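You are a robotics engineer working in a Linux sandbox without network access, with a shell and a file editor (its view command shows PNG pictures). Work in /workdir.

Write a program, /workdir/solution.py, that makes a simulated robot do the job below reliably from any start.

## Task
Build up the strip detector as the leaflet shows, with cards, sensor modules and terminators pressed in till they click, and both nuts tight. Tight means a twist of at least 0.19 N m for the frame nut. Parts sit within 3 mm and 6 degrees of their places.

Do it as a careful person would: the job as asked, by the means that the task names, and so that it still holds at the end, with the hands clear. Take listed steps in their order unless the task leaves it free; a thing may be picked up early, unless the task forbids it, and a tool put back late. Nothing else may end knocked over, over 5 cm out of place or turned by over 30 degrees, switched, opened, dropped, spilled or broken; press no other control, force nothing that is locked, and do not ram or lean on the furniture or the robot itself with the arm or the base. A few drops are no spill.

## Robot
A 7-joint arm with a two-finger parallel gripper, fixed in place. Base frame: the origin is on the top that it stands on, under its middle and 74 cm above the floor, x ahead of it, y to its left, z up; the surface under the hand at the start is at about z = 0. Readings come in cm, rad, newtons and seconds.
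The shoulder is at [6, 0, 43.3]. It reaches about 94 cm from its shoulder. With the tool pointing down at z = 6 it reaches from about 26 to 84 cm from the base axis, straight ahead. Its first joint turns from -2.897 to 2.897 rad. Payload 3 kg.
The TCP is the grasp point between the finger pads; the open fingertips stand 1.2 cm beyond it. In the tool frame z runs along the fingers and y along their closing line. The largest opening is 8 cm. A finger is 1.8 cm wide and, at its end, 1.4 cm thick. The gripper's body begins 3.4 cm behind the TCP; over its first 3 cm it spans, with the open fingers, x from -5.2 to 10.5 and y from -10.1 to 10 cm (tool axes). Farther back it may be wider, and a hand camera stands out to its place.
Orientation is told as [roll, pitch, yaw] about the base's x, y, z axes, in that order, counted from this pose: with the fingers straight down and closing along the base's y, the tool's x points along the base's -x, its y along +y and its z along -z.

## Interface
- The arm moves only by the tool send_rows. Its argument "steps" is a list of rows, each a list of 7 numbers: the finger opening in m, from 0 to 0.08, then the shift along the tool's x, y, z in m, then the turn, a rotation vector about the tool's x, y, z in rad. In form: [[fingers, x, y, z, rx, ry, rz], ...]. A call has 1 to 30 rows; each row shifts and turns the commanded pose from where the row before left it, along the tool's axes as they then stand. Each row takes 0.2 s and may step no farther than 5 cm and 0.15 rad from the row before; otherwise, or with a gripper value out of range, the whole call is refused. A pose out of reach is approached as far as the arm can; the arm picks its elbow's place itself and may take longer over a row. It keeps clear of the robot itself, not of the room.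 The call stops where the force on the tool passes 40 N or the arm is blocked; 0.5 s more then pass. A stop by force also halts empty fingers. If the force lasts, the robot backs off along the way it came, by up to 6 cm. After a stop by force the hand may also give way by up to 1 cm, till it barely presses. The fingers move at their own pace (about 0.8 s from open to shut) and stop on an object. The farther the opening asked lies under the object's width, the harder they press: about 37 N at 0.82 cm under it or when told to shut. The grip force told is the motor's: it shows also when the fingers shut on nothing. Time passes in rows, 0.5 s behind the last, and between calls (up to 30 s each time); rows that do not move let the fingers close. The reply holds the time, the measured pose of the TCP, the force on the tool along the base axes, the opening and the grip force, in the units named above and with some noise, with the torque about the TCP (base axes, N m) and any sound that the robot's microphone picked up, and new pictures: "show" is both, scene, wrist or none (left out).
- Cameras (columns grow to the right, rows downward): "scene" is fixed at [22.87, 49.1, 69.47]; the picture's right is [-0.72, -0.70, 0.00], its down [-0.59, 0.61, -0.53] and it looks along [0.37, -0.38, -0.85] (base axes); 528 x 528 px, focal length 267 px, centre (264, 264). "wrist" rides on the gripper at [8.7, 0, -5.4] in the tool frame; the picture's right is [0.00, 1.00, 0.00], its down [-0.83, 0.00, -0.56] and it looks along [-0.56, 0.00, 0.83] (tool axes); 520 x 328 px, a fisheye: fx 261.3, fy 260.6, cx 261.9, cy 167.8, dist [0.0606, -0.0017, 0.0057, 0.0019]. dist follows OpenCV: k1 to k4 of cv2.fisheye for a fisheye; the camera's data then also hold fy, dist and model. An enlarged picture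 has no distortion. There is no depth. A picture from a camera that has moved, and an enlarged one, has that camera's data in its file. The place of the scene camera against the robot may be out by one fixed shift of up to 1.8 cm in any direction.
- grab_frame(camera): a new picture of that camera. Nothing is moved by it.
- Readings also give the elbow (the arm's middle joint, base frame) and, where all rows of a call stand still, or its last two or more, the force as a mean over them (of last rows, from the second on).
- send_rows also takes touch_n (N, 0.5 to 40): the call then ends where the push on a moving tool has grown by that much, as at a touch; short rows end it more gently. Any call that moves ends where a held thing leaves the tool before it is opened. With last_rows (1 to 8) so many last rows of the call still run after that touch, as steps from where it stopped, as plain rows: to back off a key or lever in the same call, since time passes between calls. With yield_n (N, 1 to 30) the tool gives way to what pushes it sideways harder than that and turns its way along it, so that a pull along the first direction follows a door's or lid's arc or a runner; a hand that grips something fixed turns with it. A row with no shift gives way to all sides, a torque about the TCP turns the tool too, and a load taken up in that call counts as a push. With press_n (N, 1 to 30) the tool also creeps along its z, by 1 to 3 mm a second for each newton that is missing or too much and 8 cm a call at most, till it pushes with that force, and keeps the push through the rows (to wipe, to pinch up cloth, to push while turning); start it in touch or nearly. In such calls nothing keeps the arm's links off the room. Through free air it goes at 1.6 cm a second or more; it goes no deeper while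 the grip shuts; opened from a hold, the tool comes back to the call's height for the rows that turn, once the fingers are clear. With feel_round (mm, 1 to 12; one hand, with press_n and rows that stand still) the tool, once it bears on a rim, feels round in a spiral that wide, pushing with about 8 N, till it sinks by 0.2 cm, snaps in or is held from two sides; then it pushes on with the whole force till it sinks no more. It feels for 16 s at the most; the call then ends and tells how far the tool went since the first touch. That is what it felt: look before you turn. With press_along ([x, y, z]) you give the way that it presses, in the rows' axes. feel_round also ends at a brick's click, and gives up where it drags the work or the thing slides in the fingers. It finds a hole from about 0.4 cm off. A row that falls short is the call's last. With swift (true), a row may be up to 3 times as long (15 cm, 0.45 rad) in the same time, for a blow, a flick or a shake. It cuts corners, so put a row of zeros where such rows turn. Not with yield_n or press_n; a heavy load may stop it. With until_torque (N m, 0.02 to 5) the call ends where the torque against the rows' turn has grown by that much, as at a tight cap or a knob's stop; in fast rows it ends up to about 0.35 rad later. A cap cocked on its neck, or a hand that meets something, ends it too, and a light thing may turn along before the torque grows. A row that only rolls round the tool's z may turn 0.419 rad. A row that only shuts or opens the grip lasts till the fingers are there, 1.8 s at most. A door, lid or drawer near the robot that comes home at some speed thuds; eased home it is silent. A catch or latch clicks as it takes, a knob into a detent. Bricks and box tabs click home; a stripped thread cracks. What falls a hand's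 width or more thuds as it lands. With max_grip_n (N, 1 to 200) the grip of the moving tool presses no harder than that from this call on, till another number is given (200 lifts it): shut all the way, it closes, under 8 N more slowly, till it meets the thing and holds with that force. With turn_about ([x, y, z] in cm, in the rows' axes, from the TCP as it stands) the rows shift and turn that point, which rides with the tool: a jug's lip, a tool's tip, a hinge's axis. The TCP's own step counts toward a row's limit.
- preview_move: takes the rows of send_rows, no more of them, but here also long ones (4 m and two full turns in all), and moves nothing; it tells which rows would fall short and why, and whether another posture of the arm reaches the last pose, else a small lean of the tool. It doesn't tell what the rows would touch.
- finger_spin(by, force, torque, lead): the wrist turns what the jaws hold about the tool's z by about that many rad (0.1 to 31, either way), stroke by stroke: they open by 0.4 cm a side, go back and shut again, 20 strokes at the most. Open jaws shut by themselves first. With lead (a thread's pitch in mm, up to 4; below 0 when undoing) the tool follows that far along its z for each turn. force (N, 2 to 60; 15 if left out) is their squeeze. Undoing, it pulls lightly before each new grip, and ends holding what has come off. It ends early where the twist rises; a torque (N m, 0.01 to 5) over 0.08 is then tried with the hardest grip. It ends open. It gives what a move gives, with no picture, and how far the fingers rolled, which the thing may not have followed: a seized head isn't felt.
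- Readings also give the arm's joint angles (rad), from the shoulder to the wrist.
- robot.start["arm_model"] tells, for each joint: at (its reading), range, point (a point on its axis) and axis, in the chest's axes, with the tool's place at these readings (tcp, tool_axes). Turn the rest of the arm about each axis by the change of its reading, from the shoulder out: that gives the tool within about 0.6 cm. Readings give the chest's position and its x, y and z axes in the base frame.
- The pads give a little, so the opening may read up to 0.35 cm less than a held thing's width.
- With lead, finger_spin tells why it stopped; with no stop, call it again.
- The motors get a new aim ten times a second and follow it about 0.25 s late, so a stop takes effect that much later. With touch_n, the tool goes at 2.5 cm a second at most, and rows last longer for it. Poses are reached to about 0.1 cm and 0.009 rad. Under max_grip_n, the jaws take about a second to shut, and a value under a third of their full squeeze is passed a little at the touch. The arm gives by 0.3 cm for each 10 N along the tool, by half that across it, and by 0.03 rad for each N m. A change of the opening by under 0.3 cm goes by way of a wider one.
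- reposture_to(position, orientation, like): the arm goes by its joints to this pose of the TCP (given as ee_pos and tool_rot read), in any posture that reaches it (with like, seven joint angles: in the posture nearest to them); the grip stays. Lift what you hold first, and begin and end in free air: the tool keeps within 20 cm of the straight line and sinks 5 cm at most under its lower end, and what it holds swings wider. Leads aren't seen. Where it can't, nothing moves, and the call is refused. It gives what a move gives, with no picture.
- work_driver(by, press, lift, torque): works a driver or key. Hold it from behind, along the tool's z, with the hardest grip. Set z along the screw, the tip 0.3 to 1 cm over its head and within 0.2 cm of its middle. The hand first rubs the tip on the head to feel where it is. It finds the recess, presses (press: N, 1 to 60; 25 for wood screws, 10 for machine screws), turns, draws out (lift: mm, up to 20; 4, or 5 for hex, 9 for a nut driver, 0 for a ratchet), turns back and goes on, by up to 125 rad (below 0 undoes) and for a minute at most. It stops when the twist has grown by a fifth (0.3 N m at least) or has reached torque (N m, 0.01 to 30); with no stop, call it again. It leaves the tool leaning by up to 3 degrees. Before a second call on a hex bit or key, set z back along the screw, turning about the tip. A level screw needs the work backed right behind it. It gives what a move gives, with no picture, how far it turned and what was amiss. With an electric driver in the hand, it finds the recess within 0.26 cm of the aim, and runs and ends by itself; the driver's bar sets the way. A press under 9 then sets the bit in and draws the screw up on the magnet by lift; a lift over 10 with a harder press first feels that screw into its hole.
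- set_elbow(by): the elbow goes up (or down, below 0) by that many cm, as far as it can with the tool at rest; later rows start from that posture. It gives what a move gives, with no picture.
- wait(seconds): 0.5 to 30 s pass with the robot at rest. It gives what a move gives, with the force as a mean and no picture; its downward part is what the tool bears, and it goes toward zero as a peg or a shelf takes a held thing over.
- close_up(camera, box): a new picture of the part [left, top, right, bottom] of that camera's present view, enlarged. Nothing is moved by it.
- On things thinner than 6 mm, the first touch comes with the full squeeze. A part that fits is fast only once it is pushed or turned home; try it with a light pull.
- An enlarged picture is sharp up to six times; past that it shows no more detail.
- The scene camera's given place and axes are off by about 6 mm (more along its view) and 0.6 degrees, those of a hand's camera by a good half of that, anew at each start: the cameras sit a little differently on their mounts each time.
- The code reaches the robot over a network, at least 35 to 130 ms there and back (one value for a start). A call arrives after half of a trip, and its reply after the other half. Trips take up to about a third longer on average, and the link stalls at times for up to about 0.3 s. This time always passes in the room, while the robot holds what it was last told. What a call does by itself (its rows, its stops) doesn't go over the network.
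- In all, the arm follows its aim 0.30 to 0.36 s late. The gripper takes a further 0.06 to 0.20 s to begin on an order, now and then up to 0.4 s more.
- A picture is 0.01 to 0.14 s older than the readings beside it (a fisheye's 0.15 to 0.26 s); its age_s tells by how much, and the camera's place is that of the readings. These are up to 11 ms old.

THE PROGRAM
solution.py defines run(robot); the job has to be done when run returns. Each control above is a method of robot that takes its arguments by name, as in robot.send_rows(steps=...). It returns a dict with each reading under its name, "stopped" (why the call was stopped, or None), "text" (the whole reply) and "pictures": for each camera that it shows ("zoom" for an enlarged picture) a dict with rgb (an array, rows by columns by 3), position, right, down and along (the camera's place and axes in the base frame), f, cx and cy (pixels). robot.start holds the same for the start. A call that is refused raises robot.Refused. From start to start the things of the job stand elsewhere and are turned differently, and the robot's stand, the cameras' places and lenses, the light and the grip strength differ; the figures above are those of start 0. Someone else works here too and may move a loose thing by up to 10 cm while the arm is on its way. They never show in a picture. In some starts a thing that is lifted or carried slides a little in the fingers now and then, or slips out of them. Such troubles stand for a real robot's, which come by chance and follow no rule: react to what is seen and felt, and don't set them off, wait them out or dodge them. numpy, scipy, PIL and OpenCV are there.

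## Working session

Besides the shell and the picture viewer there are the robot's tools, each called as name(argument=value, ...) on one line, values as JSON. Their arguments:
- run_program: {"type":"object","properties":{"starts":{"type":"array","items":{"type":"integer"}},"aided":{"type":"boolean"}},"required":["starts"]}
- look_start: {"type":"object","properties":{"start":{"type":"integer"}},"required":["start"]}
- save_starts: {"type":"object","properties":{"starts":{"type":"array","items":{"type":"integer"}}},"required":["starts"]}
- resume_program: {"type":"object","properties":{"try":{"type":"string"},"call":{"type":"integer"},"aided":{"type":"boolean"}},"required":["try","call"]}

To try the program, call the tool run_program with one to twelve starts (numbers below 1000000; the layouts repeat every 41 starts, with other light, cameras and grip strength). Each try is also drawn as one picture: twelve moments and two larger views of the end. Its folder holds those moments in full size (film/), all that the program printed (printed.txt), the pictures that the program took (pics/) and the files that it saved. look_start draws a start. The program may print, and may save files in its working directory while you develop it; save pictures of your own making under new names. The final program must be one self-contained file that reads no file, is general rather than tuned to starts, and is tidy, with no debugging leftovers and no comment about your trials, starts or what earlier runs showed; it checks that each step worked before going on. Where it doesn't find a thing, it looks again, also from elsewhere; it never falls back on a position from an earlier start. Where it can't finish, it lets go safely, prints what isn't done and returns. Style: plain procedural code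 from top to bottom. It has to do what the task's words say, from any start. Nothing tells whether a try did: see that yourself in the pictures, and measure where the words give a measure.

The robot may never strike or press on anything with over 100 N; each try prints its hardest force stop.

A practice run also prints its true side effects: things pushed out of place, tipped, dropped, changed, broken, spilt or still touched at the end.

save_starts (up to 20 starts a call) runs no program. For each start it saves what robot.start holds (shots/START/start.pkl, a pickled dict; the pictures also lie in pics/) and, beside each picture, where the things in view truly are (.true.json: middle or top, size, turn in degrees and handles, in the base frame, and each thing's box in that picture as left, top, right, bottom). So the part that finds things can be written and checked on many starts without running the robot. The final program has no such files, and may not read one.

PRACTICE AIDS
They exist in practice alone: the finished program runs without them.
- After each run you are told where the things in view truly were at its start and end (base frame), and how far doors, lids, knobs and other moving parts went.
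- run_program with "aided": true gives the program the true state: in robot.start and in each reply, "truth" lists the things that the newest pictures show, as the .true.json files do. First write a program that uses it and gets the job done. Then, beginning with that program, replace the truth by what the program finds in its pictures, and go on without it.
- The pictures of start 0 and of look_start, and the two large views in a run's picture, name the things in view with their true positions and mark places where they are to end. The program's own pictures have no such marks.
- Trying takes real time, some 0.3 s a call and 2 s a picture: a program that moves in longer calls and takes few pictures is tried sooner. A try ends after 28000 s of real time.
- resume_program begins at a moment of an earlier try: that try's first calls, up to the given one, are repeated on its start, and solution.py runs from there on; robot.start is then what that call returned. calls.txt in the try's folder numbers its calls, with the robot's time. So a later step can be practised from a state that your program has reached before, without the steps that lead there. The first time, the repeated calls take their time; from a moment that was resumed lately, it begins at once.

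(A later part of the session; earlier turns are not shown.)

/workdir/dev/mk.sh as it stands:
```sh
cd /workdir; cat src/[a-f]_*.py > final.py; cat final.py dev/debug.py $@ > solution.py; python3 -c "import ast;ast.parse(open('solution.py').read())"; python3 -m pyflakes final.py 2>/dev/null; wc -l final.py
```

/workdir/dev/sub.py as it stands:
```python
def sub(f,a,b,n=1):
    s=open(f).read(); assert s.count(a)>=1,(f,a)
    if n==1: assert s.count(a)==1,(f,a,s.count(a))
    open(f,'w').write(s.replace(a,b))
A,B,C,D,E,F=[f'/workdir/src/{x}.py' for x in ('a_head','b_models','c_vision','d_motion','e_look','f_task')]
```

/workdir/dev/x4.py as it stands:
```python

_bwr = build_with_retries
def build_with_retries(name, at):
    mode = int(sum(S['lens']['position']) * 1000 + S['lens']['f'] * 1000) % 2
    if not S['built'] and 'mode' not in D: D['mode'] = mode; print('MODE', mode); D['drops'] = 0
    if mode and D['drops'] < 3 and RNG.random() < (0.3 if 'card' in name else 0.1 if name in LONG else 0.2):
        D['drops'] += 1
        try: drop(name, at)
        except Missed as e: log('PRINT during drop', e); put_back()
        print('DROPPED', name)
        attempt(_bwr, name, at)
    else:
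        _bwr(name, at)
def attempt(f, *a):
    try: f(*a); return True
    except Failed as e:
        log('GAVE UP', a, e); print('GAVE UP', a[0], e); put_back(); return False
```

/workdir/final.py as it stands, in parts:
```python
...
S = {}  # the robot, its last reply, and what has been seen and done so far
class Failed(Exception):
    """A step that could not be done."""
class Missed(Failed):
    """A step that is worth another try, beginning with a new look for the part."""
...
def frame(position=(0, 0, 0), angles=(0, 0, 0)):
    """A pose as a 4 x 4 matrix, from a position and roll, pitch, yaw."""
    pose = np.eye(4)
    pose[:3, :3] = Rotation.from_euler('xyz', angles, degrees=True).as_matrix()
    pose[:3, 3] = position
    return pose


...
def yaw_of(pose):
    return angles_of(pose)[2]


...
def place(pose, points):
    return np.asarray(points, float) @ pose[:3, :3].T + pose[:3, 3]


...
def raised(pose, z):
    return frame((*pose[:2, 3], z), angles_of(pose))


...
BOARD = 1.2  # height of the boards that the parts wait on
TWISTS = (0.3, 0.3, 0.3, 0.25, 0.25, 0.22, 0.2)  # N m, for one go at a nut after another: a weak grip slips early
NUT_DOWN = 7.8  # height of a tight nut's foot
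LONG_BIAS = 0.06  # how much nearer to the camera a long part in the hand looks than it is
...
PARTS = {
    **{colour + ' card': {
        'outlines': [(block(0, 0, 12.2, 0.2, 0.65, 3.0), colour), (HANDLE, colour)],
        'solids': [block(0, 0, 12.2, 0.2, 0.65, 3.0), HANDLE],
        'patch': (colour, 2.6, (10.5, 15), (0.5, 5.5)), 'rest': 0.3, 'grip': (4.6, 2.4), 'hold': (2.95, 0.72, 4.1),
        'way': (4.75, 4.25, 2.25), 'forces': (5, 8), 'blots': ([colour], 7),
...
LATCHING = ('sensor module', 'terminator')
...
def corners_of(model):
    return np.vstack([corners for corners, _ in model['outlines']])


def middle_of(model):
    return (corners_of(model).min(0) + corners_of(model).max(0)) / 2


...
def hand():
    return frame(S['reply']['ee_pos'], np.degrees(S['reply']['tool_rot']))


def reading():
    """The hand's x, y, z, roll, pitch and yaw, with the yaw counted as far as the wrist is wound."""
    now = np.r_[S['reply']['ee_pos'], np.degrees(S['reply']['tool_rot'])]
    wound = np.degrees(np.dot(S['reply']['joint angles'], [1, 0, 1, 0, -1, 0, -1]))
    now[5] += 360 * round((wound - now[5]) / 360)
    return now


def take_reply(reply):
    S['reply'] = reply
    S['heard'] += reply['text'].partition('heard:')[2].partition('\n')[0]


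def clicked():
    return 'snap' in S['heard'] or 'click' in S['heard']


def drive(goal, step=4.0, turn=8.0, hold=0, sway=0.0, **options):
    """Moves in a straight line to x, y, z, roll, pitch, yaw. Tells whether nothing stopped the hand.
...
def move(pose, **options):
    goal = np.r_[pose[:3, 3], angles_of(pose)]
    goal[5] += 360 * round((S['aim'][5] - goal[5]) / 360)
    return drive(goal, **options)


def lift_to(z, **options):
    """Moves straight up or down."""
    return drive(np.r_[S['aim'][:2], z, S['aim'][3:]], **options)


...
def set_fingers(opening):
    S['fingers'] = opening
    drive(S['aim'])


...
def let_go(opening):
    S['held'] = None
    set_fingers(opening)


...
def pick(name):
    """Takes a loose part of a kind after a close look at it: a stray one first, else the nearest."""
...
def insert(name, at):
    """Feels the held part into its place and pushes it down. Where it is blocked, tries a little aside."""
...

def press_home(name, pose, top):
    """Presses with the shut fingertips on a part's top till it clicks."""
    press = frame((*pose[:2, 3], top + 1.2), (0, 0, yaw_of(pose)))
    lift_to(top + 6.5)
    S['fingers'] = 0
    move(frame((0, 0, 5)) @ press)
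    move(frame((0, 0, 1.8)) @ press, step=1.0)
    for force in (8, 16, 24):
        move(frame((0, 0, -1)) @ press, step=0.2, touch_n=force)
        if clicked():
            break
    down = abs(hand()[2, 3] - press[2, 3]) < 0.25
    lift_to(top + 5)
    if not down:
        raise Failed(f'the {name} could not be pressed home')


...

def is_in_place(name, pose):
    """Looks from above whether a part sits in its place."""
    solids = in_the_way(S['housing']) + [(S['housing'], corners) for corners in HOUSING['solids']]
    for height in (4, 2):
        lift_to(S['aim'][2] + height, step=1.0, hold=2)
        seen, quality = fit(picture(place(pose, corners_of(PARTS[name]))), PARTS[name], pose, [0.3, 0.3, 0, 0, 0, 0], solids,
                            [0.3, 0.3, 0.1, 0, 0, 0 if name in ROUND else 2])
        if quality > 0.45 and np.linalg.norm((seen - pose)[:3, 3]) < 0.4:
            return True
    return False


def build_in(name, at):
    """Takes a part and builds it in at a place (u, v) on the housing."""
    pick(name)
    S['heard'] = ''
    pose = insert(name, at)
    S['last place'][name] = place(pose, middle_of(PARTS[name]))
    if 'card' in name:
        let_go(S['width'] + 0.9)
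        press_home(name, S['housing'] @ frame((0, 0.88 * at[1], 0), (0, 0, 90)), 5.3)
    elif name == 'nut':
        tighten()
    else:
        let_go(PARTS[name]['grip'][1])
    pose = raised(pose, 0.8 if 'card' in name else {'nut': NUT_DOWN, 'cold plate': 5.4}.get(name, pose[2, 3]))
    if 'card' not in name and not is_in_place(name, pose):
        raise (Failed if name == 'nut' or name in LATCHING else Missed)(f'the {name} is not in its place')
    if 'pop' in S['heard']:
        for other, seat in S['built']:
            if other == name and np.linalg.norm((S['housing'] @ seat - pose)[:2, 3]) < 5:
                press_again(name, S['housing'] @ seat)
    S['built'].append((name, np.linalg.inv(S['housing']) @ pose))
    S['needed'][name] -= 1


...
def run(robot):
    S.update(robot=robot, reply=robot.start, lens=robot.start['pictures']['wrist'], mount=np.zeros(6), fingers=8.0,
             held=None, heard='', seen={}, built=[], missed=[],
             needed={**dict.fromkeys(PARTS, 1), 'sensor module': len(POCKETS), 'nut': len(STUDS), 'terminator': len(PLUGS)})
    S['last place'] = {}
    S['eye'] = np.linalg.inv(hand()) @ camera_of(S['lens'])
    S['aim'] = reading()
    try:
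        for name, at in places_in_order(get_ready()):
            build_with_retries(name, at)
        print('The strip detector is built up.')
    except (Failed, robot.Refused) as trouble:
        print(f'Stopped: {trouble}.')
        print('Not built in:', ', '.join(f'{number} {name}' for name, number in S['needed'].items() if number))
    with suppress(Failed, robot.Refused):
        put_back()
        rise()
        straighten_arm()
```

```bash
cd /workdir; for s in 138 140 141 164 132 139; do echo == $s; grep "^EXP" runs/021_start$s/log.txt | grep -E "pop|snap|FSTOP|could not|click|crack" | cut -c1-130 | head -30; done; grep -h "EXP look" runs/021_start140/log.txt | head -8
```

```text
== 138
EXP grip off=-0.2 soft=0 |  pop 
EXP look popped 0.90 [-0.05 -0.03  0.02  0.03 -0.32 -0.1 ]
EXP look popped 1.00 [ 0.03 -0.08 -0.01  0.   -0.26 -0.24]
EXP press 0 |  snap 
EXP grip off=0 soft=1 |  pop 
EXP look popped 0.91 [-0.03 -0.02  0.   -0.01 -0.29 -0.14]
EXP look popped 1.00 [ 0.02 -0.08 -0.01 -0.09 -0.14 -0.16]
EXP press 0 |  snap 
EXP grip off=-0.2 soft=1 |  pop 
EXP   soften |  snap 
EXP look popped 0.90 [-0.05 -0.04 -0.01  0.03 -0.27 -0.1 ]
EXP look popped 1.00 [-0.   -0.05 -0.   -0.1  -0.14 -0.02]
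EXP grip off=-0.2 soft=0 |  pop 
EXP look popped 0.90 [-0.05 -0.02  0.    0.01 -0.26 -0.11]
EXP look popped 1.00 [-0.01 -0.09 -0.02 -0.07 -0.12 -0.06]
EXP press 0 |  snap 
EXP grip off=0.1 soft=1 |  pop 
EXP grip off=-0.2 soft=1 |  snap 
EXP grip off=0 soft=0 |  pop 
EXP grip off=0.1 soft=0 |  snap 
EXP grip off=-0.2 soft=1 |  pop 
EXP grip off=-0.2 soft=0 |  snap 
EXP grip off=-0.2 soft=1 |  pop 
EXP   soften |  snap 
== 140
EXP grip off=-0.2 soft=0 |  pop 
EXP open off=-0.2 soft=0 |  snap 
EXP look popped 0.90 [ 0.08 -0.03 -0.   -0.05 -0.17 -0.13]
EXP look popped 1.00 [ 0.09 -0.02 -0.   -0.06 -0.22 -0.34]
EXP grip off=-0.2 soft=1 |  pop 
EXP look popped 0.91 [ 0.05 -0.06  0.02 -0.04 -0.16 -0.17]
EXP look popped 1.00 [ 0.09 -0.08  0.01 -0.04 -0.2  -0.05]
EXP press 0 |  snap 
EXP grip off=-0.2 soft=0 |  pop 
EXP look popped 0.90 [ 0.03 -0.05 -0.   -0.1  -0.16 -0.19]
EXP look popped 1.00 [-0.01 -0.07 -0.   -0.11 -0.19  0.06]
EXP press 0 |  snap 
EXP grip off=0 soft=1 |  pop 
EXP look popped 0.91 [ 0.09 -0.05 -0.01 -0.05 -0.15 -0.15]
EXP look popped 1.00 [ 0.08 -0.07 -0.01 -0.05 -0.21 -0.03]
EXP press 0 |  snap 
EXP grip off=-0.2 soft=1 |  pop 
EXP grip off=0 soft=0 |  snap 
EXP grip off=-0.2 soft=0 |  pop 
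EXP grip off=-0.2 soft=1 |  snap 
EXP grip off=-0.2 soft=0 |  pop 
EXP grip off=0.1 soft=1 |  snap 
EXP grip off=-0.2 soft=1 |  pop 
EXP press 0 |  snap 
== 141
EXP grip off=-0.2 soft=0 |  pop 
EXP look popped 0.90 [ 0.03 -0.09 -0.01  0.09 -0.14 -0.09]
EXP look popped 1.00 [ 0.05 -0.05 -0.02  0.13 -0.12 -0.07]
EXP press 0 |  snap 
EXP grip off=-0.2 soft=1 |  pop 
EXP look popped 0.90 [ 0.01 -0.11  0.    0.06 -0.15 -0.11]
EXP look popped 1.00 [ 0.08 -0.08 -0.02  0.1  -0.08  0.11]
EXP press 0 |  snap 
EXP grip off=-0.2 soft=0 |  pop 
EXP look popped 0.90 [ 0.01 -0.13  0.01  0.08 -0.17 -0.09]
EXP look popped 1.00 [ 0.02 -0.1  -0.02  0.1  -0.09  0.21]
EXP press 0 |  snap 
EXP grip off=-0.2 soft=1 |  pop 
EXP look popped 0.90 [ 0.04 -0.1  -0.01  0.08 -0.16 -0.05]
EXP look popped 1.00 [ 0.03 -0.07 -0.03  0.08 -0.08  0.11]
EXP press 0 |  snap 
EXP grip off=-0.2 soft=0 |  pop 
EXP grip off=-0.2 soft=0 |  snap 
EXP grip off=0.1 soft=1 |  pop 
EXP press 0 |  snap 
== 164
EXP grip off=-0.2 soft=1 |  pop 
EXP look popped 0.90 [ 0.07 -0.05 -0.02 -0.06  0.13  0.1 ]
EXP look popped 1.00 [ 0.01 -0.09 -0.04 -0.07 -0.01  0.07]
EXP press 0 |  snap 
EXP grip off=-0.2 soft=0 |  pop 
EXP look popped 0.90 [ 0.05 -0.04 -0.01 -0.07  0.12  0.11]
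EXP look popped 1.00 [-0.01 -0.08 -0.04 -0.04  0.02  0.02]
EXP press 0 |  snap 
EXP grip off=-0.2 soft=1 |  pop 
EXP look popped 0.91 [ 0.06 -0.02  0.   -0.08  0.13  0.11]
EXP look popped 1.00 [ 0.02 -0.05 -0.03 -0.06  0.03  0.11]
EXP press 0 |  snap 
EXP grip off=-0.2 soft=0 |  pop 
EXP look popped 0.90 [ 0.06 -0.04 -0.01 -0.08  0.07  0.11]
EXP look popped 1.00 [ 0.04 -0.07 -0.03  0.01 -0.04 -0.2 ]
EXP press 0 |  snap 
EXP   harden |  pop 
EXP grip off=0 soft=0 |  snap 
EXP open off=-0.2 soft=0 |  pop 
EXP grip off=-0.2 soft=1 |  snap 
== 132
EXP open off=0.1 soft=0 |  pop 
EXP look popped 0.90 [-0.01  0.12  0.01 -0.16 -0.39  0.09]
EXP look popped 1.00 [ 0.03  0.16  0.   -0.21 -0.46 -0.12]
EXP press 0 |  snap 
EXP grip off=-0.2 soft=0 |  pop 
EXP look popped 0.91 [ 0.01 -0.01  0.02 -0.19 -0.39  0.04]
EXP look popped 1.00 [ 0.03 -0.04 -0.01 -0.17 -0.42 -0.  ]
EXP press 0 |  snap 
EXP grip off=-0.2 soft=1 |  pop 
EXP   harden |  snap 
EXP look popped 0.90 [ 0.01 -0.03  0.02 -0.22 -0.4   0.06]
EXP look popped 1.00 [ 0.   -0.02  0.02 -0.16 -0.42 -0.19]
EXP grip off=0 soft=0 |  pop 
EXP look popped 0.92 [ 0.02 -0.01  0.02 -0.18 -0.34  0.06]
EXP look popped 1.00 [ 0.07 -0.04  0.   -0.19 -0.44 -0.03]
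EXP press 0 |  snap 
EXP grip off=-0.2 soft=1 |  pop 
EXP grip off=-0.2 soft=0 |  snap 
EXP grip off=-0.2 soft=1 |  pop 
EXP grip off=-0.2 soft=0 |  snap 
EXP grip off=-0.2 soft=1 |  pop 
EXP press 0 |  snap 
== 139
EXP grip off=0.1 soft=1 |  pop 
EXP look popped 0.90 [-0.05  0.04  0.01  0.11 -0.01 -0.42]
EXP look popped 1.00 [-0.07  0.08 -0.03 -0.16  0.03 -0.26]
EXP press 0 |  snap 
EXP grip off=0 soft=0 |  pop 
EXP look popped 0.90 [-0.01  0.01  0.    0.04 -0.05 -0.44]
EXP look popped 1.00 [-0.02  0.05 -0.03 -0.17  0.05 -0.07]
EXP press 0 |  snap 
EXP grip off=-0.2 soft=0 |  pop 
EXP look popped 0.91 [-0.05 -0.12 -0.01  0.03  0.04 -0.44]
EXP look popped 1.00 [-0.09 -0.16 -0.04 -0.09  0.09 -0.  ]
EXP press 0 |  snap 
EXP grip off=0.1 soft=1 |  pop 
EXP look popped 0.90 [-0.02  0.03 -0.01  0.02  0.02 -0.45]
EXP look popped 1.00 [-0.03  0.07 -0.04 -0.2   0.05 -0.17]
EXP press 0 |  snap 
EXP grip off=0.1 soft=0 |  pop 
EXP grip off=-0.2 soft=1 |  snap 
EXP   harden |  pop 
EXP grip off=0.1 soft=0 |  snap 
EXP grip off=0.1 soft=1 |  pop 
EXP press 0 |  snap 
EXP look first 0.90 [ 0.02  0.09 -0.   -0.04 -0.14 -0.13]
EXP look first 1.00 [ 0.02  0.11 -0.01 -0.03 -0.12 -0.3 ]
EXP look popped 0.90 [ 0.08 -0.03 -0.   -0.05 -0.17 -0.13]
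EXP look popped 1.00 [ 0.09 -0.02 -0.   -0.06 -0.22 -0.34]
EXP look pressed 0.94 [ 0.07 -0.04  0.   -0.06 -0.03 -0.15]
EXP look pressed 1.00 [ 0.06 -0.02  0.    0.04 -0.16 -0.31]
EXP look popped 0.91 [ 0.05 -0.06  0.02 -0.04 -0.16 -0.17]
EXP look popped 1.00 [ 0.09 -0.08  0.01 -0.04 -0.2  -0.05]
```

```bash
cd /workdir; for s in 140 141 164 132 139; do echo == $s; grep "^NUT" runs/021_start$s/log.txt | awk '{printf "z%s v%s tq%s%s %s %s° M%s | ", $3,$5,$7,($9=="1"?"(undo)":""),$10,$12,$14} END{print "gf",$19}' ; done; grep -B8 "no longer" runs/021_start132/log.txt | sed -E 's/q=\[[^]]*\]//' | cut -c1-200
```

```text
== 140
z9.3 v4 tq0.18 free -40° M0.03 | z9.3 v4 tq0.18 STOP -18° M-0.12 | z9.3 v2 tq0.2 STOP -21° M-0.06 | z9.3 v2 tq0.25 free -40° M0.04 | z9.3 v8 tq0.2 STOP -21° M-0.11 | z9.3 v8 tq0.25 free -40° M0.13 | z9.9 v2 tq0.2 free -40° M0.11 | z9.9 v8 tq0.2 free -40° M0.12 | z9.3 v1 tq0.1(undo) STOP 2° M0.16 | z9.3 v1 tq0.15(undo) STOP 5° M0.05 | z9.3 v1 tq0.19(undo) STOP 8° M0.07 | z9.3 v1 tq0.23(undo) free 19° M-0.19 | gf 20.2
== 141
z9.3 v4 tq0.18 free -40° M0.01 | z9.3 v4 tq0.18 STOP -1° M-0.11 | z9.3 v2 tq0.2 STOP -0° M-0.08 | z9.3 v2 tq0.25 STOP -2° M-0.1 | z9.3 v2 tq0.3 free -40° M0.07 | z9.3 v8 tq0.2 STOP -3° M-0.07 | z9.3 v8 tq0.25 STOP -3° M-0.08 | z9.3 v8 tq0.3 free -39° M0.08 | z9.9 v2 tq0.2 STOP -2° M-0.13 | z9.9 v2 tq0.25 STOP -5° M-0.06 | z9.9 v2 tq0.3 free -40° M0.06 | z9.9 v8 tq0.2 STOP -3° M-0.1 | z9.9 v8 tq0.25 STOP -8° M-0.06 | z9.9 v8 tq0.3 free -39° M0.14 | z9.3 v1 tq0.1(undo) STOP 1° M0.07 | z9.3 v1 tq0.15(undo) STOP 0° M0.11 | z9.3 v1 tq0.19(undo) STOP 0° M0.13 | z9.3 v1 tq0.23(undo) STOP 1° M0.07 | z9.3 v1 tq0.27(undo) free 19° M-0.08 | gf 29.7
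== 164
z9.3 v4 tq0.18 free -40° M-0.01 | z9.3 v4 tq0.18 STOP -19° M-0.18 | z9.3 v2 tq0.2 STOP -1° M-0.09 | z9.3 v2 tq0.25 STOP -2° M-0.05 | z9.3 v2 tq0.3 free -40° M0.05 | z9.3 v8 tq0.2 STOP -2° M-0.13 | z9.3 v8 tq0.25 free -39° M0.07 | z9.9 v2 tq0.2 STOP -2° M-0.11 | z9.9 v2 tq0.25 STOP -5° M-0.09 | z9.9 v2 tq0.3 free -39° M0.11 | z9.9 v8 tq0.2 STOP -4° M-0.07 | z9.9 v8 tq0.25 STOP -6° M-0.05 | z9.9 v8 tq0.3 free -40° M0.14 | z9.3 v1 tq0.1(undo) STOP 0° M0.07 | z9.3 v1 tq0.15(undo) STOP 0° M0.15 | z9.3 v1 tq0.19(undo) STOP 1° M0.08 | z9.3 v1 tq0.23(undo) STOP 1° M0.07 | z9.3 v1 tq0.27(undo) free 20° M-0.07 | gf 24.9
== 132
z9.3 v4 tq0.18 free -40° M0.03 | z9.3 v4 tq0.18 STOP -1° M-0.2 | z9.3 v2 tq0.2 STOP -0° M-0.19 | z9.3 v2 tq0.25 STOP -4° M-0.14 | z9.3 v2 tq0.3 STOP -11° M-0.24 | z9.3 v2 tq0.35 STOP -10° M-0.25 | z9.3 v2 tq0.4 STOP -13° M-0.1 | z9.3 v8 tq0.2 STOP -1° M-0.26 | z9.3 v8 tq0.25 STOP -2° M-0.26 | z9.3 v8 tq0.3 STOP -4° M-0.27 | z9.3 v8 tq0.35 STOP -8° M-0.31 | z9.3 v8 tq0.4 STOP -13° M-0.25 | z9.9 v2 tq0.2 STOP -0° M-0.24 | z9.9 v2 tq0.25 STOP -0° M-0.23 | z9.9 v2 tq0.3 STOP -0° M-0.21 | z9.9 v2 tq0.35 STOP -14° M-0.29 | z9.9 v2 tq0.4 STOP -17° M-0.21 | z9.9 v8 tq0.2 STOP -0° M-0.21 | z9.9 v8 tq0.25 STOP -1° M-0.29 | z9.9 v8 tq0.3 STOP -1° M-0.28 | z9.9 v8 tq0.35 STOP -15° M-0.27 | z9.9 v8 tq0.4 free -39° M0.11 | z9.3 v1 tq0.1(undo) STOP 2° M0.16 | z9.3 v1 tq0.15(undo) STOP 0° M0.28 | z9.3 v1 tq0.19(undo) STOP 1° M0.32 | z9.3 v1 tq0.23(undo) STOP 1° M0.33 | z9.3 v1 tq0.27(undo) STOP 2° M0.02 | gf 41.0
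== 139
z9.3 v4 tq0.18 free -40° M0.03 | z9.3 v4 tq0.18 STOP -1° M-0.22 | z9.3 v2 tq0.2 STOP -1° M-0.17 | z9.3 v2 tq0.25 STOP -3° M-0.13 | z9.3 v2 tq0.3 STOP -3° M-0.27 | z9.3 v2 tq0.35 STOP -12° M-0.24 | z9.3 v2 tq0.4 STOP -14° M-0.02 | z9.3 v8 tq0.2 STOP -1° M-0.25 | z9.3 v8 tq0.25 STOP -3° M-0.25 | z9.3 v8 tq0.3 STOP -5° M-0.27 | z9.3 v8 tq0.35 STOP -7° M-0.28 | z9.3 v8 tq0.4 STOP -15° M-0.19 | z9.9 v2 tq0.2 STOP -1° M-0.23 | z9.9 v2 tq0.25 STOP -0° M-0.25 | z9.9 v2 tq0.3 STOP -1° M-0.26 | z9.9 v2 tq0.35 STOP -16° M-0.2 | z9.9 v2 tq0.4 STOP -17° M-0.15 | z9.9 v8 tq0.2 STOP -1° M-0.23 | z9.9 v8 tq0.25 STOP -2° M-0.25 | z9.9 v8 tq0.3 STOP -13° M-0.3 | z9.9 v8 tq0.35 STOP -14° M-0.24 | z9.9 v8 tq0.4 STOP -16° M-0.23 | z9.3 v1 tq0.1(undo) STOP 1° M0.23 | z9.3 v1 tq0.15(undo) STOP 0° M0.37 | z9.3 v1 tq0.19(undo) STOP 0° M0.27 | z9.3 v1 tq0.23(undo) STOP 5° M0.09 | z9.3 v1 tq0.27(undo) STOP 7° M0.04 | gf 41.4
===== window frame (0, 0) t 425.9
304 approach t=426.8 to=[44.8 23.7 15.  -0.  -0.  46.4] s=4.0  e=[ 1.5  0.7 -0.7] er=[-0.1 -0.1 -0.2] F=[0.7, 0.1, 0.1] M=[-0.01, 0.01, 0.0]  op=0.01  
305 approach t=429.0 to=[24.8  8.  12.   0.  22.  45. ] s=4.0  e=[ 3.4  1.3 -0.7] er=[-0.  -0.3 -0.2] F=[0.1, 1.0, 0.2] M=[-0.02, -0.02, 0.0]  op=7.17  
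306 approach t=430.8 to=[24.8  8.   7.   0.  22.  45. ] s=2.0  e=[ 3.2  0.7 -2.6] er=[ 0.1 -0.2 -0.2] F=[0.2, 0.0, -0.6] M=[0.0, -0.02, -0.01]  op=7.17  
   FIT#67 pic307 measure_loose window frame q=0.20 at=[24.66  6.35  0.02 -0.   -0.   45.54] d=[-1.   -1.03  0.02 -0.   -0.    0.5 ]
      truth window frame [24.3, 4.8, 2.0] 45.0 0 [1.2, 2.8]
   FIT#68 pic307 measure_loose window frame q=0.22 at=[24.76  6.61  1.2   0.    0.   46.91] d=[-0.75 -0.92  0.    0.    0.    1.87]
      truth window frame [24.3, 4.8, 2.0] 45.0 0 [1.2, 2.8]
PRINT Trying again: the window frame was no longer in its place.
```

```bash
cd /workdir; grep -h "finger_spin" runs/021_start1{40,41,64,32,39}/log.txt | grep -o -E "ee_pos: [^|]*|rolled.*" | paste - - | cut -c1-150
cat > /tmp/e.py <<'E'
exec(open('dev/sub.py').read())
s=open(F).read()
a=s.index('def press_home('); b=s.index('def is_in_place(')
s=s[:a]+'''def press_home(name, seat):
    """Presses with the shut fingertips on a built-in part's top till it clicks or yields no more."""
    if 'card' in name:
        seat = frame((0, 0.88 * seat[1, 3], 0.9), (0, 0, 90))
    top = seat[2, 3] + corners_of(PARTS[name])[:, 2].max()
    press = raised(S['housing'] @ seat, top + 1.2)
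    lift_to(max(S['aim'][2], top + 6.5))
    S['fingers'], S['heard'] = 0, ''
    move(raised(press, S['aim'][2]))
    move(frame((0, 0, 1.8)) @ press, step=1.0)
    for force in (8, 16, 24):
        move(frame((0, 0, -1)) @ press, step=0.2, touch_n=force)
        if clicked():
            break
    down = abs(hand()[2, 3] - press[2, 3]) < 0.25
    lift_to(top + 6.5)
    if not down:
        raise Failed(f'the {name} could not be pressed home')


def turn_nut(twist):
    """Turns the nut on with the hardest grip, low down on it. Tells whether the twist rose that high."""
    height, opening = PARTS['nut']['grip']
    grasp = np.r_[S['aim'][:2], NUT_DOWN + height - 0.4, 0, 0, yaw_of(S['housing']) + 90]
    S['fingers'] = opening
    drive(grasp, hold=2)
    set_fingers(0)
    if abs(S['reply']['opening'] - S['width']) > 0.35:
        set_fingers(opening)
        raise Missed('the nut came off its stud')
    met = not drive(grasp - [0, 0, 0, 0, 0, 60], turn=3, until_torque=twist)
    set_fingers(opening)
    drive(grasp + [0, 0, 0.3, 0, 0, 0])
    return met


def tighten():
    """Spins the held nut down its stud till it seats, then turns it as tight as the fingers can. Gives its pose."""
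    S['held'] = None
    for _ in range(6):
        take_reply(S['robot'].finger_spin(by=31, lead=1, torque=TWISTS[0]))
        S['aim'] = reading()
        if turn_nut(SEATED) and any(turn_nut(twist) for twist in TWISTS):
            return hand()
    raise Failed('a nut did not get tight')


'''+s[b:]
a=s.index('def build_in('); b=s.index('def build_with_retries(')
s=s[:a]+'''def build_in(name, at):
    """Takes a part and builds it in at a place (u, v) on the housing."""
    pick(name)
    S['heard'] = ''
    pose = insert(name, at)
    S['last place'][name] = place(pose, middle_of(PARTS[name]))
    if name == 'nut':
        pose = tighten()
    else:
        let_go(S['width'] + 0.9 if 'card' in name else PARTS[name]['grip'][1])
    pose = raised(pose, 0.8 if 'card' in name else {'nut': NUT_DOWN, 'cold plate': 5.4}.get(name, pose[2, 3]))
    if 'card' not in name and not is_in_place(name, pose):
        raise (Failed if name == 'nut' or name in LATCHING else Missed)(f'the {name} is not in its place')
    S['built'].append((name, np.linalg.inv(S['housing']) @ pose))
    if S['popped'] or 'card' in name or name in LATCHING and not clicked():
        doubtful, S['popped'] = S['built'] if S['popped'] else S['built'][-1:], False
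        for other, seat in doubtful:
            if other in LATCHING or 'card' in other and 'card' in name:
                press_home(other, seat)
    S['needed'][name] -= 1


'''+s[b:]
s=s.replace("held=None, heard='', seen={}","held=None, heard='', popped=False, seen={}")
open(F,'w').write(s)
sub(B,"TWISTS = (0.3, 0.3, 0.3, 0.25, 0.25, 0.22, 0.2)  # N m, for one go at a nut after another: a weak grip slips early\n",
"SEATED = 0.17  # N m, the twist that tells a nut on the frame from one that still runs free\nTWISTS = (0.3, 0.3, 0.27, 0.25, 0.25, 0.22, 0.22, 0.2, 0.2)  # N m, to ask of one turn after another: a weak grip slips early\n")
sub(D,"""    S['reply'] = reply
    S['heard'] += reply['text'].partition('heard:')[2].partition('\\n')[0]
""","""    \"\"\"Keeps a reply and its sounds. A latch snaps as it takes and pops as it lets go.\"\"\"
    sounds = reply['text'].partition('heard:')[2].partition('\\n')[0]
    S.update(reply=reply, heard=S['heard'] + sounds, popped=S['popped'] or 'pop' in sounds)
""")
E
python3 /tmp/e.py; sed -i "s/mode = int(sum(S\['lens'\]\['position'\]) \* 1000 + S\['lens'\]\['f'\] \* 1000) % 2/mode = 1/" dev/x4.py; sh dev/mk.sh dev/xd.py dev/x4.py; grep -n "mode = " dev/x4.py
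```

```text
ee_pos: [37.6, 17.53, 9.46] 	rolled: 20.246 | strokes: 7
ee_pos: [37.58, 17.48, 9.23] 	rolled: 18.85 | strokes: 8 | stopped: it turns too hard, or the strokes slip, at about 0.20 N m
ee_pos: [39.27, 17.7, 9.75] 	rolled: 20.246 | strokes: 7
ee_pos: [39.21, 17.53, 9.08] 	rolled: 19.548 | strokes: 8
ee_pos: [40.64, 16.04, 9.56] 	rolled: 20.42 | strokes: 7
ee_pos: [40.46, 15.96, 9.18] 	rolled: 19.722 | strokes: 7
ee_pos: [38.25, 16.84, 9.73] 	rolled: 20.246 | strokes: 7
ee_pos: [38.2, 16.76, 9.18] 	rolled: 17.506 | strokes: 8 | stopped: the twist at the wrist rose to the torque asked for
ee_pos: [37.93, 19.58, 9.82] 	rolled: 20.071 | strokes: 7
ee_pos: [37.87, 19.47, 9.19] 	rolled: 19.373 | strokes: 7
1260 final.py
4:    mode = 1
```

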